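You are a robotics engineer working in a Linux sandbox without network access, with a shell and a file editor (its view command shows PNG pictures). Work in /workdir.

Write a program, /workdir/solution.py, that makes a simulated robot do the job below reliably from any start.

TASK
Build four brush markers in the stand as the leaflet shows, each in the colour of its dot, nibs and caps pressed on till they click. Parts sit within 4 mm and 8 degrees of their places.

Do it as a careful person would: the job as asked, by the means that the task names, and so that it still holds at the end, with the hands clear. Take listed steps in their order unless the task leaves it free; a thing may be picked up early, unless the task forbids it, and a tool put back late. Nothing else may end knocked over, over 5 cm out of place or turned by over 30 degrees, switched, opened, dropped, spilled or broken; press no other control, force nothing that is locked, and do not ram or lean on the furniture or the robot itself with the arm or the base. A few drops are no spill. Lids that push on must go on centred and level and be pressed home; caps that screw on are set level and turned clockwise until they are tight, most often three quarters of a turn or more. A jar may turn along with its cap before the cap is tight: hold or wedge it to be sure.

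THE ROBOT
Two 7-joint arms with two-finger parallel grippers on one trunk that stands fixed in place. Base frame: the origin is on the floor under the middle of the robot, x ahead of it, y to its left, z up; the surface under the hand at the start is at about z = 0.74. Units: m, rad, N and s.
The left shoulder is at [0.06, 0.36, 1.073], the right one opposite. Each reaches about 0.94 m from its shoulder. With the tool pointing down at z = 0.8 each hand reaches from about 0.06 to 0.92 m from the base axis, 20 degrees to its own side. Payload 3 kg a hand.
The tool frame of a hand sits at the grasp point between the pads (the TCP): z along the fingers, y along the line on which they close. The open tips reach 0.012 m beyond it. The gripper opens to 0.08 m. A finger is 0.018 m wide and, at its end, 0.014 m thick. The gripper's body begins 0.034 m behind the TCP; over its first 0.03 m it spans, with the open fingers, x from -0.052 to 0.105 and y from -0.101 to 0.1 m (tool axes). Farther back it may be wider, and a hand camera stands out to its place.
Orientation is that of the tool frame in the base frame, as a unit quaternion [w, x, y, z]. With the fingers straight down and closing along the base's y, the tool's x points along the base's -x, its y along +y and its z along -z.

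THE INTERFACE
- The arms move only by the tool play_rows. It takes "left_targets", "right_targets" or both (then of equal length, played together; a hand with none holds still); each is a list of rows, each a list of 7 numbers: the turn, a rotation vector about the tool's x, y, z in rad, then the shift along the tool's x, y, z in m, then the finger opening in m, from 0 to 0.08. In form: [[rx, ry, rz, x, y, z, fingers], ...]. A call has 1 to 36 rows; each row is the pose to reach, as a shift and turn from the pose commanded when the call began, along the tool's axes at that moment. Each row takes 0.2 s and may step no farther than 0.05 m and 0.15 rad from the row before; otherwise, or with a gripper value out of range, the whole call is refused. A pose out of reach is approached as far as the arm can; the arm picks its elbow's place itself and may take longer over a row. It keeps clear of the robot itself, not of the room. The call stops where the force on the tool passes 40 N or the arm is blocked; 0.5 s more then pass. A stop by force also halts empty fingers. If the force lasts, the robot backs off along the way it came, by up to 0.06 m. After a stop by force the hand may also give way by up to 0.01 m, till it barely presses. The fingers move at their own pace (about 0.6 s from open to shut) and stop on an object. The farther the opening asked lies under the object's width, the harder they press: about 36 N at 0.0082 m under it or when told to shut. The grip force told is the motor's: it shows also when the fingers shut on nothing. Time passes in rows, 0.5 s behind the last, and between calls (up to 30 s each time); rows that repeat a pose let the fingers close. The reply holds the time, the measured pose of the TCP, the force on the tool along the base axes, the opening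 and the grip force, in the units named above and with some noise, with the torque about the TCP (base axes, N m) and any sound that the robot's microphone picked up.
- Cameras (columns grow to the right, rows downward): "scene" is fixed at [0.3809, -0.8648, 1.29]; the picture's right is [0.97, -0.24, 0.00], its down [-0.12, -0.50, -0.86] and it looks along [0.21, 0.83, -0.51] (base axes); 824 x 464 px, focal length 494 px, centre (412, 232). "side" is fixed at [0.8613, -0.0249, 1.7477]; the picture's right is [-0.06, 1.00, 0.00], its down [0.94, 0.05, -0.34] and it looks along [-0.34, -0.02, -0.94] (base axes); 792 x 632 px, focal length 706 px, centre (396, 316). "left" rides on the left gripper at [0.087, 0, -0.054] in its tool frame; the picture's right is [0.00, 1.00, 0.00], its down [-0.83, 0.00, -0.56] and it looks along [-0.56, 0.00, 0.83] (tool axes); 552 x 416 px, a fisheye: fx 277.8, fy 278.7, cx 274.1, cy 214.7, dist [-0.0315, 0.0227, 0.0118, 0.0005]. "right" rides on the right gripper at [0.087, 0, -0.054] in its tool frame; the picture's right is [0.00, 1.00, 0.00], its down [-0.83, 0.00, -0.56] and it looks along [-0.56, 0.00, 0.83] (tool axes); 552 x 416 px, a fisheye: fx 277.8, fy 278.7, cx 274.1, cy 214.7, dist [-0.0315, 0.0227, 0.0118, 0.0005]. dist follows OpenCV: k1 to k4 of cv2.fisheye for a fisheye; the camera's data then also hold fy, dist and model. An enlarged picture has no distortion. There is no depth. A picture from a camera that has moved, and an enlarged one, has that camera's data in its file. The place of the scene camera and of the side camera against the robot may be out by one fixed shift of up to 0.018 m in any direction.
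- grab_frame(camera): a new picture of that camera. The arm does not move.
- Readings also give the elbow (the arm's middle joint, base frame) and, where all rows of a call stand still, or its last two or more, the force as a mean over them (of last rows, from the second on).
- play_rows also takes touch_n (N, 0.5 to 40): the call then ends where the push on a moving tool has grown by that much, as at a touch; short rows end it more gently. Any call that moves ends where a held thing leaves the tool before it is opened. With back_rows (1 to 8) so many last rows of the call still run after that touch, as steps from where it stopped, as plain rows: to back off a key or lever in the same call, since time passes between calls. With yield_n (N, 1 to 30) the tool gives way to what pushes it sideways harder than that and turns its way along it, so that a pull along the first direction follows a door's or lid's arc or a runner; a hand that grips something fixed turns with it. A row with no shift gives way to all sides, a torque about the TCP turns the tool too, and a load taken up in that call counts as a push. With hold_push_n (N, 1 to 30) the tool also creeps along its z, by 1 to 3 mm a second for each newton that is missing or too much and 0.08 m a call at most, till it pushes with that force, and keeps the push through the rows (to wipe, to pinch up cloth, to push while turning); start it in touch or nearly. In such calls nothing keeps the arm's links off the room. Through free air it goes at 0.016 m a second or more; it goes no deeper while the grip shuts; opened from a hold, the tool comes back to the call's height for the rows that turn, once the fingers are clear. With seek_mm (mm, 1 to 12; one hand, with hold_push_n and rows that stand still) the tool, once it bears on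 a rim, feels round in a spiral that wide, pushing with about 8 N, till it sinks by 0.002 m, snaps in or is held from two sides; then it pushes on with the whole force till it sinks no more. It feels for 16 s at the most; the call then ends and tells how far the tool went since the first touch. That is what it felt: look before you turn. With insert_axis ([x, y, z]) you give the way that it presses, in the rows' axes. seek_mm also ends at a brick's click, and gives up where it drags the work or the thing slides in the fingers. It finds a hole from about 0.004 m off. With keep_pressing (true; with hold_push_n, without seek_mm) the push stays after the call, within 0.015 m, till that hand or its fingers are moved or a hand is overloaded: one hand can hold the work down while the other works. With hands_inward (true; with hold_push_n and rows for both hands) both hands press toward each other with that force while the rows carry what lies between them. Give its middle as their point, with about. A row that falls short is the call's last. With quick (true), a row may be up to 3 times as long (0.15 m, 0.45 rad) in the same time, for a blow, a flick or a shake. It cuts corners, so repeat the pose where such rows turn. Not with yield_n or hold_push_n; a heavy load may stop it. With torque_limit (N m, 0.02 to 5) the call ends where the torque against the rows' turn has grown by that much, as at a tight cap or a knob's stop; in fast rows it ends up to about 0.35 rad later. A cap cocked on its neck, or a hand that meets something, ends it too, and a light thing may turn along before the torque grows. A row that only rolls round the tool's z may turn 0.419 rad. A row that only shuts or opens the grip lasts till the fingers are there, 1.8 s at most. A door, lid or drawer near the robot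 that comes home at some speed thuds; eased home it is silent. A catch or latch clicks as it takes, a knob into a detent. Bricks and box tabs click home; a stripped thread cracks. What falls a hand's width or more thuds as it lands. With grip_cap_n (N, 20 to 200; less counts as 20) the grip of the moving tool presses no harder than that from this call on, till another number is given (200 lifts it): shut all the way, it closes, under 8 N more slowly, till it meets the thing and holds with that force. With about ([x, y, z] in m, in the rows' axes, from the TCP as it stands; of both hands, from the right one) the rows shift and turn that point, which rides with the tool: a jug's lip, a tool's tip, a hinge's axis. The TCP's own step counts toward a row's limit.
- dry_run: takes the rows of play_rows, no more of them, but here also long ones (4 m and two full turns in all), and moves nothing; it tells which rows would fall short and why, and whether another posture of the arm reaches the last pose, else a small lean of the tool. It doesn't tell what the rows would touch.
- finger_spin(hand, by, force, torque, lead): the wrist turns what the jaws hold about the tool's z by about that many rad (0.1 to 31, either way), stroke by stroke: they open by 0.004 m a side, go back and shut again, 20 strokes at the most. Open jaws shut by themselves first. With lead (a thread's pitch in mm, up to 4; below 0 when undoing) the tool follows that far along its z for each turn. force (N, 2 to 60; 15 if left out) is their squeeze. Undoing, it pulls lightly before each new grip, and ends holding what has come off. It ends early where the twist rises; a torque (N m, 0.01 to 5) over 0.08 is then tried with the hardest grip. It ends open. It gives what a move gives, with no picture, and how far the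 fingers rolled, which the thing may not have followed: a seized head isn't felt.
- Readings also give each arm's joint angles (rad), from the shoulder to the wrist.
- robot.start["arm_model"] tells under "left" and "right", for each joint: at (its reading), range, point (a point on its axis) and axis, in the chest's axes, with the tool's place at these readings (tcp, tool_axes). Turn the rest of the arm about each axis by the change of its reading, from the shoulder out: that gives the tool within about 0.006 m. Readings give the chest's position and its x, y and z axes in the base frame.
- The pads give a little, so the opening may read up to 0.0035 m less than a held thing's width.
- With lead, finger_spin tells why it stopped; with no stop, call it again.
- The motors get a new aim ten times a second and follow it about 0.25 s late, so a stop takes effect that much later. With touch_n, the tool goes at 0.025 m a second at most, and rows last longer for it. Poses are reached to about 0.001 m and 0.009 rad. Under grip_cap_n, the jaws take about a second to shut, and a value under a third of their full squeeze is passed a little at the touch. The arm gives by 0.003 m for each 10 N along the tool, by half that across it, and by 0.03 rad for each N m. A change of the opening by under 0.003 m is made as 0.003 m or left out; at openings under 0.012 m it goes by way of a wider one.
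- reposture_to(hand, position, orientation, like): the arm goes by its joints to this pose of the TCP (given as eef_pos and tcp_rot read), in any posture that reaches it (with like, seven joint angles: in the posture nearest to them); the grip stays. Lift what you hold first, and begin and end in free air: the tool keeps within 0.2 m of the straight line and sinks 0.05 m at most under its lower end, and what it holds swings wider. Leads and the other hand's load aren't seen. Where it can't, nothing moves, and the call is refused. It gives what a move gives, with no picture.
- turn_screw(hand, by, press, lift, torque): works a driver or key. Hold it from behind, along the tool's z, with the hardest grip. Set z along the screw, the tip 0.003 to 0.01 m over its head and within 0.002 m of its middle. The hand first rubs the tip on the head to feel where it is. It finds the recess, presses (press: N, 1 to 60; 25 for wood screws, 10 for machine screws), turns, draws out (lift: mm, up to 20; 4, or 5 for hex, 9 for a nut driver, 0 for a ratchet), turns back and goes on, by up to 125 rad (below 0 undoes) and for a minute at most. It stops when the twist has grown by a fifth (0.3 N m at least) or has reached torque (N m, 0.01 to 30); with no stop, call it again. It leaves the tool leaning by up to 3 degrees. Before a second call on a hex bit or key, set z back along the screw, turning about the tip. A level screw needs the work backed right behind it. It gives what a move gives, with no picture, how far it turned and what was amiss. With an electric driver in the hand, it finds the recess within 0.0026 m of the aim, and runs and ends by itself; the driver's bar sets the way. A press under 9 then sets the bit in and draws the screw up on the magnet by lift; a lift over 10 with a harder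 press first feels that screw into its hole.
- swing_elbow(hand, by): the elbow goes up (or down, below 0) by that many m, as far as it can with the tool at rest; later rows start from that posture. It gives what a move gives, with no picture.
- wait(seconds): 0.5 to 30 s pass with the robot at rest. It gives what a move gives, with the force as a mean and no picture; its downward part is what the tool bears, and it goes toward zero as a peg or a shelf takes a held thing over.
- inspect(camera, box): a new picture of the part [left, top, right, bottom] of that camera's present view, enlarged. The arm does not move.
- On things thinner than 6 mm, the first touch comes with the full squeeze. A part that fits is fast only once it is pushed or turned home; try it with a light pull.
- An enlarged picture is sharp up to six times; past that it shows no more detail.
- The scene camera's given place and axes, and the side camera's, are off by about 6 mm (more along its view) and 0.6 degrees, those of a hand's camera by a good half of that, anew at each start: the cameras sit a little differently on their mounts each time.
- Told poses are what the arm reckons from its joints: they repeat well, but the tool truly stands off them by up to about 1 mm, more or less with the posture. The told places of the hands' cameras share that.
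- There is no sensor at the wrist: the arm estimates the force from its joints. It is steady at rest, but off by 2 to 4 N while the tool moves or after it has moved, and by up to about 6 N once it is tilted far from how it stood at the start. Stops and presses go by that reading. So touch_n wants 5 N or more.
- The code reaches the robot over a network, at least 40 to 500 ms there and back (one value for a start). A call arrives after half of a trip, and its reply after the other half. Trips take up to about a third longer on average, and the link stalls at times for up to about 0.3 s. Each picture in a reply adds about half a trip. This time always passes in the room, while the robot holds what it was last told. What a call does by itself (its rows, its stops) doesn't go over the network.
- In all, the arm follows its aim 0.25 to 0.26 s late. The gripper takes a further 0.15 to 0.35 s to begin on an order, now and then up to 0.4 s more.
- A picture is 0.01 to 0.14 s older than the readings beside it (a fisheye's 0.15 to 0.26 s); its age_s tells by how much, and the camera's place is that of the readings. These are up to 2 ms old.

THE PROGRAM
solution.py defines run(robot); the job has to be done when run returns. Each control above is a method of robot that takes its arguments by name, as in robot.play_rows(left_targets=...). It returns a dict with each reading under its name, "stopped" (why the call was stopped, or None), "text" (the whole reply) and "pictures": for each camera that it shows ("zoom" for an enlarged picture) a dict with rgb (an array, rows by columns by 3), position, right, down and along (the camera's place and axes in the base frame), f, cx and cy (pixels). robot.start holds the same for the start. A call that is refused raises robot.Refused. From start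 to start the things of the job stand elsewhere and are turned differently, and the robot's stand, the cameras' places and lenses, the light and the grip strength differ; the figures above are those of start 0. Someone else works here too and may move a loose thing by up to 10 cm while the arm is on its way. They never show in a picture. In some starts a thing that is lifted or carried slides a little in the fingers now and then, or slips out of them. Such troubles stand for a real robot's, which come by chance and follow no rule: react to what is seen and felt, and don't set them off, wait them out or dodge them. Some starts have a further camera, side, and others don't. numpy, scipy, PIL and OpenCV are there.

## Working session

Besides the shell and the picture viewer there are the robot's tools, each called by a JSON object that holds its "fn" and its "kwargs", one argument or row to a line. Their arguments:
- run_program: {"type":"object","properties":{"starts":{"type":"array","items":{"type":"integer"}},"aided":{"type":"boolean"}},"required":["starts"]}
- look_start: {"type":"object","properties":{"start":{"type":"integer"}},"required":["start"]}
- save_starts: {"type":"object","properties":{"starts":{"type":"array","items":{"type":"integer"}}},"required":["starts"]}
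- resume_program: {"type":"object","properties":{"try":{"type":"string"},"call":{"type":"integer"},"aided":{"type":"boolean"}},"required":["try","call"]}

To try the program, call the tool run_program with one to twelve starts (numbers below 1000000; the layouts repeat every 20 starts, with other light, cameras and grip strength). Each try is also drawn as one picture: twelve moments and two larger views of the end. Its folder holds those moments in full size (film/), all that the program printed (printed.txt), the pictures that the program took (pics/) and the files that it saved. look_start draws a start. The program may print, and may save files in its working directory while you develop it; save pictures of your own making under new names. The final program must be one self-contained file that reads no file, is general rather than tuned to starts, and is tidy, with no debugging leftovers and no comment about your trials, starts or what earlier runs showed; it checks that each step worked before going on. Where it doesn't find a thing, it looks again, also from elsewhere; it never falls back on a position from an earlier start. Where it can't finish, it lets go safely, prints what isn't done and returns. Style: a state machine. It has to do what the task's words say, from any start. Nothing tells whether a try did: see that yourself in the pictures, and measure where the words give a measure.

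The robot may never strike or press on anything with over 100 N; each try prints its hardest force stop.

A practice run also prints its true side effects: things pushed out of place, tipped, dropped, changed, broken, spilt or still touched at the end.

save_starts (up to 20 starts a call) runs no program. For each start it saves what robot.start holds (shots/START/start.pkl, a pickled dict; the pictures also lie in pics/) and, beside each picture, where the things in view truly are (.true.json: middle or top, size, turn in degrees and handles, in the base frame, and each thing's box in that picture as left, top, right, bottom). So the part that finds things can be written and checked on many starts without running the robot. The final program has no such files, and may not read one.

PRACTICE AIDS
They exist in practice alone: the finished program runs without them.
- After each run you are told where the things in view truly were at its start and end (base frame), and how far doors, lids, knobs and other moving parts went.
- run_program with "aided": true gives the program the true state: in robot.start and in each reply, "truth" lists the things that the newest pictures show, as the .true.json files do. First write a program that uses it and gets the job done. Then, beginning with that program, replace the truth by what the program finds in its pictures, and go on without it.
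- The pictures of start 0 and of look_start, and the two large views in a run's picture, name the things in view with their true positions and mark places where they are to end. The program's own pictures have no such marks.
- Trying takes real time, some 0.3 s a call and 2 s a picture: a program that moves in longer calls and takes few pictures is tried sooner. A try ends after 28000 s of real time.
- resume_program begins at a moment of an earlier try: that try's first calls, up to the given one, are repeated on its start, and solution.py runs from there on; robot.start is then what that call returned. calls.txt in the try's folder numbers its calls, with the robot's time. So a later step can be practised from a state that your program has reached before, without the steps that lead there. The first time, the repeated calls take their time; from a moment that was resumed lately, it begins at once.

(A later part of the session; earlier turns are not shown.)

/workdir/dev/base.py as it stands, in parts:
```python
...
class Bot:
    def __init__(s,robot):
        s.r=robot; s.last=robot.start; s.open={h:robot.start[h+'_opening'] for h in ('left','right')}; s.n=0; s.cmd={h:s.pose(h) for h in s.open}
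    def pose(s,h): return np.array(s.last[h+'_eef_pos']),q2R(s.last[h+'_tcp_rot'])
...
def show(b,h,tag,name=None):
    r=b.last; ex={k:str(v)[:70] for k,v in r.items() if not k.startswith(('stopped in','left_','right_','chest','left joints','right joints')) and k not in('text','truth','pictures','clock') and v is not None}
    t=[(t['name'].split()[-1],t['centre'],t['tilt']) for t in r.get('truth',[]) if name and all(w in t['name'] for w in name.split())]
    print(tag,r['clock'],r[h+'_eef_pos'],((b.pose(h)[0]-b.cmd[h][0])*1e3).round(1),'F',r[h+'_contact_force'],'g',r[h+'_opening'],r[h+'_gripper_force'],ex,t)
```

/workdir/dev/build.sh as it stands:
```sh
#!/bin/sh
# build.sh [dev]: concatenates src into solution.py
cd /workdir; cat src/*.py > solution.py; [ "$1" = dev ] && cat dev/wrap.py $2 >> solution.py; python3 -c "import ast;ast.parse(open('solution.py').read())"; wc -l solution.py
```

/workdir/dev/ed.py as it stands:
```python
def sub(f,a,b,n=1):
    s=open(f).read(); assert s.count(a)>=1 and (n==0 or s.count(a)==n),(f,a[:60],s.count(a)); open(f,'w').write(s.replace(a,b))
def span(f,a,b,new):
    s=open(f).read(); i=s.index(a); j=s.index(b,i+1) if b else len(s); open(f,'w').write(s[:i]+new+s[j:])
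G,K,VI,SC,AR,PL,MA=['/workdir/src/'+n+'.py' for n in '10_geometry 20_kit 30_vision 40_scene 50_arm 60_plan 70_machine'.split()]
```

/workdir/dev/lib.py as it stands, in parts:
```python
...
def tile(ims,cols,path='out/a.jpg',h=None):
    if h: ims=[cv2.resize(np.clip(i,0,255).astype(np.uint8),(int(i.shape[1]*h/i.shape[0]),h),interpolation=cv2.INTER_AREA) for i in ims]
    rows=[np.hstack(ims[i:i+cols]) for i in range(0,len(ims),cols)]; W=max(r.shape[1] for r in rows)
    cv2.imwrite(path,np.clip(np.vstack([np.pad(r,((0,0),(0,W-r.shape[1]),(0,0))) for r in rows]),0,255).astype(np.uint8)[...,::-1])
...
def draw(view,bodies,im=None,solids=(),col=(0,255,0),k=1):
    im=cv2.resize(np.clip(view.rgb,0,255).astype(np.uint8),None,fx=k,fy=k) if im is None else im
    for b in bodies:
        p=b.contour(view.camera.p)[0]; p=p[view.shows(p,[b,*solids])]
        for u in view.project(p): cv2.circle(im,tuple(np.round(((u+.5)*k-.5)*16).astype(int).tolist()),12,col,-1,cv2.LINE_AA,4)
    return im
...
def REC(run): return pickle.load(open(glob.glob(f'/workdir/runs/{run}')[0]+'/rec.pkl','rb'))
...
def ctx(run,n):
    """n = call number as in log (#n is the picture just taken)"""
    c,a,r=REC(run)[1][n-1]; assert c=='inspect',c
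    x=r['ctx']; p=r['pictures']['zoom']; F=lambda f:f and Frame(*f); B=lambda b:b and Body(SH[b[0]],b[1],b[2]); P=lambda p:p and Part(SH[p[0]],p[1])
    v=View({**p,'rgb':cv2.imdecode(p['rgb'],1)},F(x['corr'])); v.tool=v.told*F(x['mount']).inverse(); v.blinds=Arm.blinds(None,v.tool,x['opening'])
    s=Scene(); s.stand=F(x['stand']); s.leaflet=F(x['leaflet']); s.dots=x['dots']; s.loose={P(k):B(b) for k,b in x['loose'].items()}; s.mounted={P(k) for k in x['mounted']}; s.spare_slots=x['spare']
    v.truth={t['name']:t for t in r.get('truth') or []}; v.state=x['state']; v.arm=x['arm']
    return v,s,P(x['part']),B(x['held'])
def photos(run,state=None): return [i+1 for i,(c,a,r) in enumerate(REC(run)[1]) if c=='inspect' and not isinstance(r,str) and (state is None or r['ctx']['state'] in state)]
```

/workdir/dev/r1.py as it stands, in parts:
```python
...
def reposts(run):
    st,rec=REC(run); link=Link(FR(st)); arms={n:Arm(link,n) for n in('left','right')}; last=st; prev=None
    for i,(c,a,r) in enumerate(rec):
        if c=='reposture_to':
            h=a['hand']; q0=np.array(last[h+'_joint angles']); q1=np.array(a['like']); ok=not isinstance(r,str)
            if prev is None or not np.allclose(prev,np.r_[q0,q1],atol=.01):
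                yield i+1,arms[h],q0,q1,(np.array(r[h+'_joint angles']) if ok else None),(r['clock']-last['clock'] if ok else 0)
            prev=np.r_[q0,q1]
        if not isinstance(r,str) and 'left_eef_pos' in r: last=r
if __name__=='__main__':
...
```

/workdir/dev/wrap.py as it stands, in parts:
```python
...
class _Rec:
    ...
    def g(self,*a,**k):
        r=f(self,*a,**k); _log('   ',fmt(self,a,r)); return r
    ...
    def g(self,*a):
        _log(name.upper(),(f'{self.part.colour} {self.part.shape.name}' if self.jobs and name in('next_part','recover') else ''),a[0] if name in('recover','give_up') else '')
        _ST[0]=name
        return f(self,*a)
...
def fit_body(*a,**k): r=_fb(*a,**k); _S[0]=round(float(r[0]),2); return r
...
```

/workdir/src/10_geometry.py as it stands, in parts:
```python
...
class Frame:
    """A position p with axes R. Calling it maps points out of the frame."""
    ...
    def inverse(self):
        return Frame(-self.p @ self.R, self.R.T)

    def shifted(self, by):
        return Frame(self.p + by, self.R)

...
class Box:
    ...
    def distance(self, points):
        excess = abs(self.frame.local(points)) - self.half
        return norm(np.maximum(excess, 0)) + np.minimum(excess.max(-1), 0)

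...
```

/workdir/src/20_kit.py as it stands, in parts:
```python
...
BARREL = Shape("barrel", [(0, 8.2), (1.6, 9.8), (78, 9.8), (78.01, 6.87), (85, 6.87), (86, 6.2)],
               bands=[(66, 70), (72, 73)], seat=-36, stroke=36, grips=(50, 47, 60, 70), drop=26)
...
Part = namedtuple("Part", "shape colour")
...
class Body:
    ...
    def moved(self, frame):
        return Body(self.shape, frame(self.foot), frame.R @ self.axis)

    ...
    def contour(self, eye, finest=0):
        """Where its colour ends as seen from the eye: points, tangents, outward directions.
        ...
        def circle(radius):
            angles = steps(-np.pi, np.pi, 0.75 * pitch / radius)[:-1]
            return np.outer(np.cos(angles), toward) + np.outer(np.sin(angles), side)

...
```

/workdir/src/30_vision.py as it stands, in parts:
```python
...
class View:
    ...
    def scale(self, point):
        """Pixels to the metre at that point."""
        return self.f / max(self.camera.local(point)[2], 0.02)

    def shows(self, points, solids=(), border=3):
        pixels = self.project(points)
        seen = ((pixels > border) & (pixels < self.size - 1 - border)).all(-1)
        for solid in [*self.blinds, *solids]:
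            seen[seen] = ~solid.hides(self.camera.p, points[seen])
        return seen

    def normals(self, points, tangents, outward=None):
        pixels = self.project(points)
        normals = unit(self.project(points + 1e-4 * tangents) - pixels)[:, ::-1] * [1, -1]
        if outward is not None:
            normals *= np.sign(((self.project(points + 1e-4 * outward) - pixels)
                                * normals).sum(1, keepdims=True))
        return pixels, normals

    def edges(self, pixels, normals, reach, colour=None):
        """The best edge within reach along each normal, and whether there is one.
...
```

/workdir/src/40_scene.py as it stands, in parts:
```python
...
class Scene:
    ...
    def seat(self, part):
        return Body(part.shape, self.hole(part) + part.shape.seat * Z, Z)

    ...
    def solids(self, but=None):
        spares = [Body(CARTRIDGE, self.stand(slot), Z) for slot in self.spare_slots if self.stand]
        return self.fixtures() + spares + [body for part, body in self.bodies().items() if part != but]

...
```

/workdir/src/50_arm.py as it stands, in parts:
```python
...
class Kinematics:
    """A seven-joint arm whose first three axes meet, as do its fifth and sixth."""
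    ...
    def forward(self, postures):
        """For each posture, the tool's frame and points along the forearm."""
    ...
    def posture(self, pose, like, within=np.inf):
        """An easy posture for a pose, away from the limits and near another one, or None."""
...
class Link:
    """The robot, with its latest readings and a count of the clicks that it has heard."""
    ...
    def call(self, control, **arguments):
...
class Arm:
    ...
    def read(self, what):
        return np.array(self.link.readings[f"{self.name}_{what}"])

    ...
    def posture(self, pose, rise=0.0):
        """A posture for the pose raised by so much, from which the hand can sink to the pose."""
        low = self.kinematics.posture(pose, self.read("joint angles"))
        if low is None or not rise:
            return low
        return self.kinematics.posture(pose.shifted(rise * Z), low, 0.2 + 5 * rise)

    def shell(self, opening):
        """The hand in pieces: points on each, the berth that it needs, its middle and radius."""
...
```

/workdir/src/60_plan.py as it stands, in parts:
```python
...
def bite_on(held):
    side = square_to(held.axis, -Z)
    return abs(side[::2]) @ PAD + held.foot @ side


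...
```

```bash
cd /workdir; cat > dev/r2.py <<'E'
import sys; runs=sys.argv[1:]; __name__='x'
exec(open('dev/r1.py').read())
for run in runs:
  ph=photos(run); rows=[]
  for i,arm,q0,q1,q,dt in reposts(run):
    n=[p for p in ph if p<i]
    if not n or i<24: continue
    v,sc,part,held=ctx(run,n[-1]); rd=[r for c,a,r in REC(run)[1][:i-1] if not isinstance(r,str) and 'left_eef_pos' in r][-1]; op=rd[arm.name+'_opening']
    hold=rd[arm.name+'_gripper_force']>10
    so=sc.solids(part); pts=arm.shell(round(op,3))[0]; F=arm.kinematics.forward(np.linspace(q0,q1,25))
    D=np.array([[[s.distance(p(c[::3])).min() if s.distance(p.p)<.3 else 1 for c in pts] for s in so] for p,_ in F])
    k=np.unravel_index(D.argmin(),D.shape)
    rows.append((D.min(),i,arm.name[0],'REF' if q is None else 'ok','H' if hold else '-',k[0],getattr(getattr(so[k[1]],'shape',0),'name',k[1]),k[2]))
  print('; '.join(f'{r[0]*1e3:.0f} '+' '.join(map(str,r[1:])) for r in sorted(rows) if r[0]<.03 or r[3]=='REF'))
E
time python3 dev/r2.py 009_start11r
```

```text
5 526 r ok H 9 cartridge 7; 15 309 l ok - 12 barrel 0; 17 413 r REF H 12 cartridge 0; 18 185 l ok - 13 barrel 0; 18 79 l ok H 9 cartridge 8; 19 188 l ok - 22 cartridge 1; 19 555 r ok H 9 nib 6; 20 57 l ok H 15 cartridge 9; 22 310 l ok - 0 cartridge 1; 22 517 r ok - 17 33 7; 22 314 l ok - 3 19 0; 23 393 r REF H 4 cartridge 7; 23 437 r ok H 21 1 1; 23 368 r REF H 20 cartridge 1; 23 664 r ok - 24 cartridge 1; 23 665 r ok - 1 cartridge 1; 23 332 l ok - 11 barrel 1; 24 313 l ok - 24 19 0; 24 68 l ok - 24 cartridge 0; 25 100 l ok H 19 2 0; 25 451 r ok H 7 cartridge 0; 25 69 l ok - 1 cartridge 0; 25 438 r ok H 0 1 1; 26 461 r ok - 11 cartridge 7; 26 647 r ok H 16 cartridge 7; 26 495 r ok H 0 cartridge 8; 26 357 l ok - 0 16 7; 26 494 r ok H 24 cartridge 8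; 26 637 r ok - 13 cartridge 1; 26 356 l ok - 24 16 7; 27 543 r ok - 5 nib 0; 27 50 l ok - 24 barrel 0; 27 554 r ok H 11 33 9; 28 72 l ok - 24 barrel 0; 30 524 r REF H 8 cartridge 8; 34 469 r REF H 0 30 0; 34 414 r REF H 10 cartridge 0
real	0m50.317s
user	0m50.101s
sys	0m0.216s
```

```bash
cd /workdir; grep -n -c . runs/009_start11/calls.txt; python3 - <<'E'
import pickle
st,rec=pickle.load(open('runs/009_start11r/rec.pkl','rb'))
print([(i+1,rec[i][0],rec[i][2]['clock']) for i in (410,411)])
E
sed -n 395,415p runs/009_start11/calls.txt | tr '\n' ';'
```

```text
634
[(411, 'play_rows', 731.2), (412, 'play_rows', 733.4)]
395 722.0 s reposture_to;396 722.9 s play_rows;397 723.2 s inspect;398 727.3 s play_rows;399 729.2 s play_rows;400 731.2 s play_rows;401 733.4 s play_rows;402 742.6 s reposture_to;403 746.0 s play_rows;404 747.7 s play_rows;405 749.3 s play_rows;406 753.0 s reposture_to;407 753.3 s inspect;408 756.0 s play_rows;409 758.7 s reposture_to;410 759.6 s play_rows;411 759.9 s inspect;412 764.0 s play_rows;413 765.9 s play_rows;414 767.8 s play_rows;415 770.3 s play_rows;
```

```bash
cd /workdir; python3 - <<'E'
import pickle
st,rec=pickle.load(open('runs/009_start11r/rec.pkl','rb'))
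s=f'''
def run(robot):
    K=Kinematics({st['arm_model']['right']},Frame({st['chest position']},np.array({st['chest axes']}).T)); out=[str(list(robot.start))]; link=Link(robot)
    def go(q,like=True):
        p=K.forward(np.array([q]))[0][0]; k=dict(like=list(map(float,q))) if like else {{}}
        try:
            r=link.call('reposture_to',hand='right',position=p.p.tolist(),orientation=np.roll(Rotation.from_matrix(p.R).as_quat(),1).tolist(),**k)
            return f"ok {{abs(np.array(r['right_joint angles'])-q).max():.2f}}"
        except Setback as e: return 'REF'
    q0=np.array(robot.start['right_joint angles']); q1=np.array({rec[412][1]['like']})
    path=np.linspace(q0,q1,9)
    for k in range(8,0,-1):
        r=go(path[k]); out.append(f'0->{{k}} {{r}}')
        if r!='REF': out.append('back '+go(q0)); break
    p0,p1=[p for p,_ in K.forward(path[[0,-1]])]
    for up in (.01,.02,.03,.05,.08):
        a=K.posture(p0.shifted(up*Z),q0,.5); b=K.posture(p1.shifted(up*Z),q1,.5)
        out.append(f'up {{up}} '+go(a)); r=go(b); out.append('   '+r)
        if r!='REF': out.append('back '+go(a)); break
    out.append(' '.join(go(q) for q in path))
    open('log.txt','w').write('\\n'.join(out)+'\\n')
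'''
open('dev/x3.py','w').write(s)
E
dev/build.sh dev dev/x3.py
```

```text
1708 solution.py
```

{"fn": "resume_program", "kwargs": {
  "try": "009_start11",
  "call": 401,
  "aided": true
}}

```text
start 11: the program crashed; ended at 743 s after 9 calls; force stops 0; side effects: marker nib teal is still touched; picture: runs/012_start11/film.png
truly, at the start (base frame, m): pink marker barrel middle [0.506, 0.218, 0.77], turned 90.0 degrees; pink ink cartridge middle [0.65, 0.149, 0.8], turned 90.0 degrees; yellow marker barrel middle [0.506, 0.108, 0.77], turned 90.0 degrees; yellow ink cartridge middle [0.65, 0.281, 0.8], turned 90.0 degrees; teal marker barrel middle [0.506, 0.273, 0.77], turned 90.0 degrees; teal ink cartridge middle [0.65, 0.105, 0.8], turned 90.0 degrees; purple marker barrel middle [0.506, 0.163, 0.77], turned 90.0 degrees; purple ink cartridge middle [0.65, 0.237, 0.8], turned 90.0 degrees; pink brush nib middle [0.745, -0.269, 0.748], turned -49.0 degrees; pink marker cap middle [0.438, -0.459, 0.762], turned 7.0 degrees; yellow brush nib middle [0.665, -0.329, 0.76], turned -47.0 degrees; yellow marker cap middle [0.711, -0.444, 0.762], turned -103.0 degrees; teal brush nib middle [0.423, -0.214, 0.76], turned 40.0 degrees; teal marker cap middle [0.709, -0.051, 0.762], turned -121.0 degrees; purple brush nib middle [0.468, -0.345, 0.761], turned -130.0 degrees; purple marker cap middle [0.643, -0.414, 0.767], turned 31.0 degrees
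truly, at the end (base frame, m): pink marker barrel middle [0.598, 0.007, 0.803], turned 102.0 degrees; pink ink cartridge middle [0.598, 0.007, 0.816], turned 96.0 degrees; yellow marker barrel middle [0.598, -0.051, 0.803], turned 102.0 degrees; yellow ink cartridge middle [0.597, -0.051, 0.816], turned 92.0 degrees; teal marker barrel middle [0.598, -0.109, 0.803], turned 101.0 degrees; teal ink cartridge middle [0.598, -0.109, 0.816], turned 95.0 degrees; purple marker barrel middle [0.598, -0.167, 0.803], turned 102.0 degrees; purple ink cartridge middle [0.599, -0.168, 0.816], turned 93.0 degrees; pink brush nib middle [0.745, -0.269, 0.748], turned -49.0 degrees; pink marker cap middle [0.438, -0.459, 0.762], turned 7.0 degrees; yellow brush nib middle [0.665, -0.329, 0.761], turned -47.0 degrees; yellow marker cap middle [0.711, -0.444, 0.762], turned -103.0 degrees; teal brush nib middle [0.422, -0.214, 0.89], turned 40.0 degrees; teal marker cap middle [0.709, -0.051, 0.762], turned -121.0 degrees; purple brush nib middle [0.447, -0.28, 0.761], turned -90.0 degrees; purple marker cap middle [0.643, -0.414, 0.767], turned 31.0 degrees
Traceback (most recent call last):
  File "solution.py", line 1705, in run
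    out.append(f'up {up} '+go(a)); r=go(b); out.append('   '+r)
                           ~~^^^
  File "solution.py", line 1692, in go
    p=K.forward(np.array([q]))[0][0]; k=dict(like=list(map(float,q))) if like else {}
      ~~~~~~~~~^^^^^^^^^^^^^^^
  File "solution.py", line 822, in forward
    for axis, angles, link in zip(self.axes, (postures - self.at).T, np.diff(self.points, axis=0)):
                                              ~~~~~~~~~^~~~~~~~~
TypeError: unsupported operand type(s) for -: 'NoneType' and 'float'
```

```bash
cd /workdir; cat $(ls -d runs/*_start11* | tail -1)/log.txt
```

```text
cat: runs/012_start11/log.txt: No such file or directory
```

```bash
cd /workdir; cat > /tmp/e.py <<'E'
exec(open('dev/ed.py').read())
span('dev/x3.py',"    p0,p1=","    out.append(' '.join(go","")
E
python3 /tmp/e.py; dev/build.sh dev dev/x3.py
```

```text
1703 solution.py
```

{"fn": "resume_program", "kwargs": {
  "try": "009_start11",
  "call": 401,
  "aided": true
}}

```text
start 11: the program ran to its end; ended at 748 s after 12 calls; force stops 0; side effects: marker nib teal is still touched; picture: runs/013_start11/film.png
truly, at the start (base frame, m): pink marker barrel middle [0.506, 0.218, 0.77], turned 90.0 degrees; pink ink cartridge middle [0.65, 0.149, 0.8], turned 90.0 degrees; yellow marker barrel middle [0.506, 0.108, 0.77], turned 90.0 degrees; yellow ink cartridge middle [0.65, 0.281, 0.8], turned 90.0 degrees; teal marker barrel middle [0.506, 0.273, 0.77], turned 90.0 degrees; teal ink cartridge middle [0.65, 0.105, 0.8], turned 90.0 degrees; purple marker barrel middle [0.506, 0.163, 0.77], turned 90.0 degrees; purple ink cartridge middle [0.65, 0.237, 0.8], turned 90.0 degrees; pink brush nib middle [0.745, -0.269, 0.748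], turned -49.0 degrees; pink marker cap middle [0.438, -0.459, 0.762], turned 7.0 degrees; yellow brush nib middle [0.665, -0.329, 0.76], turned -47.0 degrees; yellow marker cap middle [0.711, -0.444, 0.762], turned -103.0 degrees; teal brush nib middle [0.423, -0.214, 0.76], turned 40.0 degrees; teal marker cap middle [0.709, -0.051, 0.762], turned -121.0 degrees; purple brush nib middle [0.468, -0.345, 0.761], turned -130.0 degrees; purple marker cap middle [0.643, -0.414, 0.767], turned 31.0 degrees
truly, at the end (base frame, m): pink marker barrel middle [0.598, 0.007, 0.803], turned 102.0 degrees; pink ink cartridge middle [0.598, 0.007, 0.816], turned 96.0 degrees; yellow marker barrel middle [0.598, -0.051, 0.803], turned 102.0 degrees; yellow ink cartridge middle [0.597, -0.051, 0.816], turned 92.0 degrees; teal marker barrel middle [0.598, -0.109, 0.803], turned 101.0 degrees; teal ink cartridge middle [0.598, -0.109, 0.816], turned 95.0 degrees; purple marker barrel middle [0.598, -0.167, 0.803], turned 102.0 degrees; purple ink cartridge middle [0.599, -0.168, 0.816], turned 93.0 degrees; pink brush nib middle [0.745, -0.269, 0.748], turned -49.0 degrees; pink marker cap middle [0.438, -0.459, 0.762], turned 7.0 degrees; yellow brush nib middle [0.665, -0.329, 0.761], turned -47.0 degrees; yellow marker cap middle [0.711, -0.444, 0.762], turned -103.0 degrees; teal brush nib middle [0.598, -0.109, 1.015], turned 165.0 degrees; teal marker cap middle [0.709, -0.051, 0.762], turned -121.0 degrees; purple brush nib middle [0.447, -0.28, 0.761], turned -90.0 degrees; purple marker cap middle [0.643, -0.414, 0.767], turned 31.0 degrees
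```

```bash
cd /workdir; cat $(ls -d runs/*_start11* | tail -1)/log.txt | tail -n +2
```

```text
0->8 REF
0->7 ok 0.02
back ok 0.02
ok 0.02 ok 0.03 ok 0.04 ok 0.05 ok 0.05 ok 0.05 ok 0.05 ok 0.02 ok 0.14
```

```bash
cd /workdir; cat > /tmp/t.py <<'E'
exec(open('dev/lib.py').read())
R='009_start11r'; ims=[]
for n in (147,197,152,441,443,456):
    v,s,p,h=ctx(R,n); bs=[]
    if v.state=='align':
        q,b=fit_body(v,h.moved(v.tool),p.colour,s.solids()); base=Part(BARREL,p.colour); q2,c=fit_body(v,s.seat(base),p.colour,s.solids(base)+[b]); print(n,q,q2)
        im=draw(v,[b],solids=s.solids()); im=draw(v,[c],im,s.solids(base)+[b],(255,0,0))
    else: im=v.rgb
    ims.append(im)
tile(ims,3)
E
python3 /tmp/t.py
```

```text
147 0.7488298402109018 0.5970618938614791
197 0.8382155282500632 0.5745448453412494
441 0.8551033511278175 0.7460403564628313
443 0.8040266676490866 0.7320665768766692
```

View /workdir/out/a.jpg

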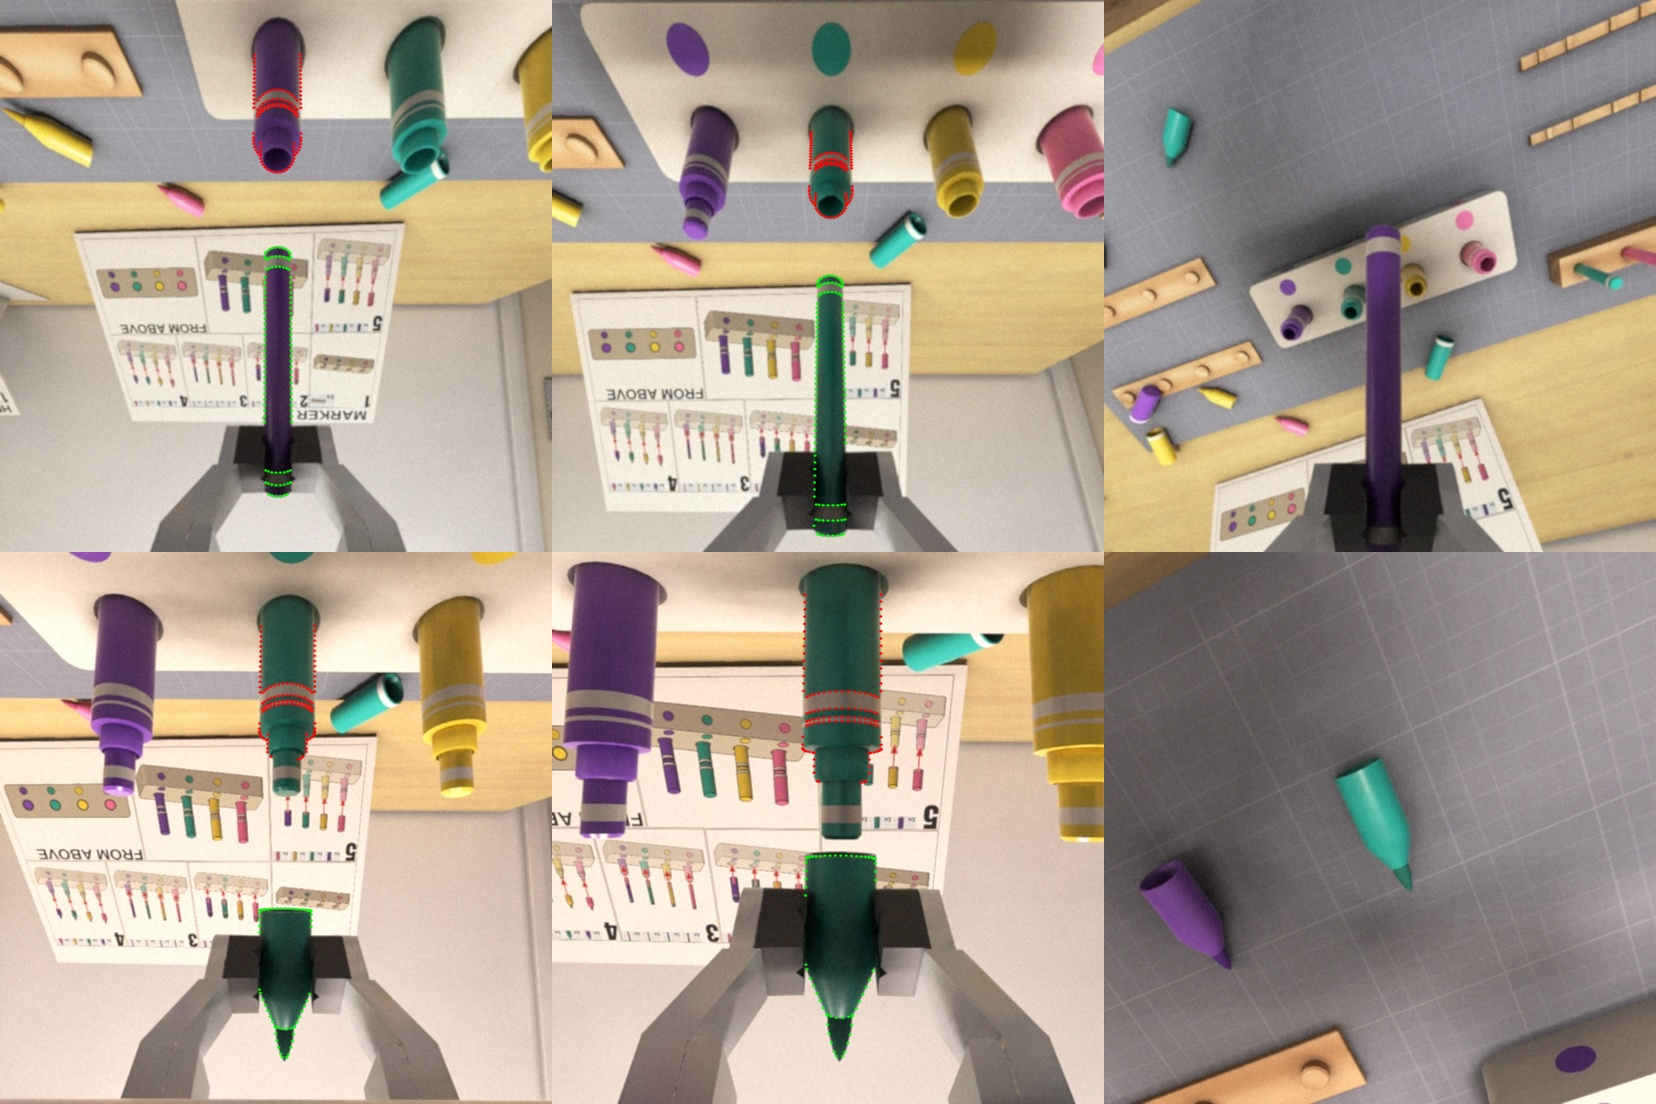

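```bash
cd /workdir; cat >> dev/lib.py <<'E'
def residuals(v,b,colour,solids,size=700,gain=8):
    px=1/v.scale(b.middle); P,T,O=b.contour(v.camera.p,2.5*px); seen=v.shows(P,[b,*solids]); u,nr=v.normals(P,T,O); e,f=v.edges(u,nr,max(.8e-3/px,1.5),colour)
    c=(u.min(0)+u.max(0))/2; h=(u.max(0)-u.min(0)).max()/2+20; k=size/2/h; M=np.array([[k,0,-k*(c[0]-h)],[0,k,-k*(c[1]-h)]])
    im=cv2.warpAffine((255*(np.clip(v.rgb,0,255)/255)**.7).astype(np.uint8),M,(size,size),flags=cv2.INTER_CUBIC); t=lambda p:tuple(((p*k+M[:,2])*16).round().astype(int).tolist())
    for a,b_,s,ff in zip(u,e,seen,f):
        if s: cv2.circle(im,t(a),24,(0,255,0) if ff else (255,0,255),-1,cv2.LINE_AA,4)
        if s and ff: cv2.line(im,t(a),t(a+gain*(b_-a)),(255,0,0),1,cv2.LINE_AA,4)
    return im
E
cat > /tmp/t.py <<'E'
exec(open('dev/lib.py').read())
R='009_start11r'; ims=[]
for n in photos(R,['align']):
    v,s,p,h=ctx(R,n)
    if not p.shape.clicks: continue
    q,b=fit_body(v,h.moved(v.tool),p.colour,s.solids()); g=b.moved(v.tool.inverse()); print(n,p.colour,p.shape.name,round(q,2),'prior',round(bite_on(h)*1e3,1),'bite',round(bite_on(g)*1e3,1),'st',round(-g.foot@g.axis*1e3,1),round(np.degrees(np.arctan2(-g.axis[0],-g.axis[2])),1))
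    ims.append(residuals(v,b,p.colour,s.solids(),560))
tile([ims[i] for i in (0,1,4)],3)
E
python3 /tmp/t.py;  grep -v -e "route" -e "on_seat False" runs/009_start11/log.txt | awk '$1>840' | grep -e held -e seat -e heard -e sink -e NEXT -e PRESS | cut -c8-200 | sed 's/stopped in row//; s/the force on the tool changed by as much as was asked//' | grep -v "sink short 0.0"
```

```text
441 teal nib 0.86 prior 7.2 bite 6.3 st 20.4 50.1
443 teal nib 0.8 prior 6.3 bite 4.3 st 19.3 49.8
445 teal nib 0.8 prior 4.3 bite 4.1 st 19.3 49.5
498 yellow nib 0.84 prior 7.2 bite 6.2 st 19.9 50.0
500 yellow nib 0.8 prior 6.2 bite 6.3 st 19.9 49.9
529 pink nib 0.91 prior 7.2 bite 6.7 st 20.1 50.0
531 pink nib 0.9 prior 6.7 bite 6.7 st 20.2 49.9
558 yellow cap 0.91 prior 9.0 bite 7.5 st 29.0 57.1
567 yellow cap 0.92 prior 7.3 bite 7.1 st 28.9 56.7
576 yellow cap 0.92 prior 7.1 bite 7.0 st 28.8 56.6
585 yellow cap 0.91 prior 7.0 bite 6.9 st 28.8 56.5
593 yellow cap 0.93 prior 6.9 bite 6.9 st 28.8 56.3
601 yellow cap 0.92 prior 6.9 bite 6.8 st 28.8 56.2
609 yellow cap 0.91 prior 6.8 bite 6.6 st 28.7 56.2
617 yellow cap 0.91 prior 6.6 bite 6.5 st 28.7 56.1
625 yellow cap 0.93 prior 6.5 bite 6.4 st 28.7 56.0
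627 yellow cap 0.71 prior 6.4 bite 7.1 st 28.9 56.6
650 pink cap 0.97 prior 9.0 bite 8.5 st 29.7 49.8
652 pink cap 0.93 prior 8.5 bite 8.6 st 29.8 49.6
#498     held 0.84 tilt 50.0 st 19.9 bite 6.2 y 0.3 vs truth [0.2, 0.4, -0.1] 0deg
#498     seat 0.72 [-0.2, 0.8, -1.2] held-seat [0.7, -0.5, 41.7]
#500     held 0.8 tilt 49.7 st 20.0 bite 6.3 y 0.2 vs truth [-0.5, 1.1, -0.1] 0deg
#500     seat 0.79 [0.0, 0.7, -0.8] held-seat [-0.1, 0.4, 3.3]
#502 PRESS  
#506     play_rows stopped: None heard: snap F [0.6, -0.1, 17.4]
#510     on_seat True 0.97 [0.3, 0.6, -0.9]
#510 NEXT_PART pink nib 
#529     held 0.91 tilt 50.0 st 20.1 bite 6.7 y 0.3 vs truth [-0.3, 1.2, -0.4] 0deg
#529     seat 0.87 [0.3, 1.1, -1.3] held-seat [-0.3, -1.1, 41.5]
#531     held 0.9 tilt 49.9 st 20.2 bite 6.7 y 0.3 vs truth [-0.2, 0.6, -1.0] 0deg
#531     seat 0.96 [0.4, 1.2, -0.9] held-seat [-0.2, 0.2, 3.5]
#533 PRESS  
#537     play_rows stopped: None heard: snap F [0.8, 0.0, 17.1]
#541     on_seat True 0.99 [0.9, 0.8, -0.7]
#541 NEXT_PART yellow cap 
#558     held 0.91 tilt 56.9 st 28.9 bite 7.3 y 0.3 vs truth [0.4, 0.6, -0.0] 0deg
#558     seat 0.54 None held-seat None
#562 RECOVER yellow cap its seat wasn't where it had been seen
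#567     held 0.92 tilt 56.7 st 28.9 bite 7.1 y 0.3 vs truth [0.4, 1.0, -0.5] -1deg
#567     seat 0.48 None held-seat None
#571 RECOVER yellow cap its seat wasn't where it had been seen
#576     held 0.92 tilt 56.6 st 28.8 bite 7.0 y 0.4 vs truth [0.5, 0.9, 0.1] -1deg
#576     seat 0.59 None held-seat None
#580 RECOVER yellow cap its seat wasn't where it had been seen
#585     held 0.91 tilt 56.5 st 28.8 bite 6.9 y 0.4 vs truth [0.8, 1.0, -0.7] -1deg
#585     seat 0.59 None held-seat None
#589 RECOVER yellow cap its seat wasn't where it had been seen
#593     held 0.93 tilt 56.3 st 28.8 bite 6.9 y 0.4 vs truth [0.9, 0.6, -0.7] -1deg
#593     seat 0.52 None held-seat None
#597 RECOVER yellow cap its seat wasn't where it had been seen
#601     held 0.92 tilt 56.2 st 28.8 bite 6.8 y 0.4 vs truth [1.1, 1.2, 0.1] -1deg
#601     seat 0.6 None held-seat None
#605 RECOVER yellow cap its seat wasn't where it had been seen
#609     held 0.91 tilt 56.2 st 28.7 bite 6.6 y 0.4 vs truth [0.9, 1.1, -0.6] -1deg
#609     seat 0.53 None held-seat None
#613 RECOVER yellow cap its seat wasn't where it had been seen
#617     held 0.91 tilt 56.1 st 28.7 bite 6.5 y 0.4 vs truth [0.7, 1.4, -0.1] -1deg
#617     seat 0.48 None held-seat None
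#621 RECOVER yellow cap its seat wasn't where it had been seen
#625     held 0.93 tilt 56.0 st 28.7 bite 6.4 y 0.3 vs truth [0.9, 0.4, 0.2] -1deg
#625     seat 0.63 [-0.5, 0.4, -0.7] held-seat [0.3, -0.4, 41.0]
#627     held 0.72 tilt 56.8 st 29.0 bite 7.1 y 0.3 vs truth [0.0, 1.1, -0.8] -0deg
#627     seat 0.75 [-0.0, 0.3, -0.9] held-seat [-1.5, 0.3, 3.3]
#629 PRESS  
#631     play_rows stopped: None heard: snap F [0.8, -0.5, 13.3]
#635     on_seat True 0.77 [-0.1, -0.2, -0.2]
#635 NEXT_PART pink cap 
#650     held 0.97 tilt 49.8 st 29.7 bite 8.5 y 0.3 vs truth [-0.6, 0.5, -1.0] 0deg
#650     seat 0.85 [-0.1, 0.7, -0.7] held-seat [0.4, -0.6, 39.8]
#652     held 0.93 tilt 49.6 st 29.8 bite 8.6 y 0.3 vs truth [0.2, 0.5, -0.8] 0deg
#652     seat 0.91 [0.3, 0.6, -0.8] held-seat [-0.2, 0.3, 4.2]
#654 PRESS  
#658     play_rows stopped: None heard: snap F [-0.6, -0.4, 19.3]
#662     on_seat True 0.78 [-0.5, 0.5, 0.1]
#662 NEXT_PART  
```

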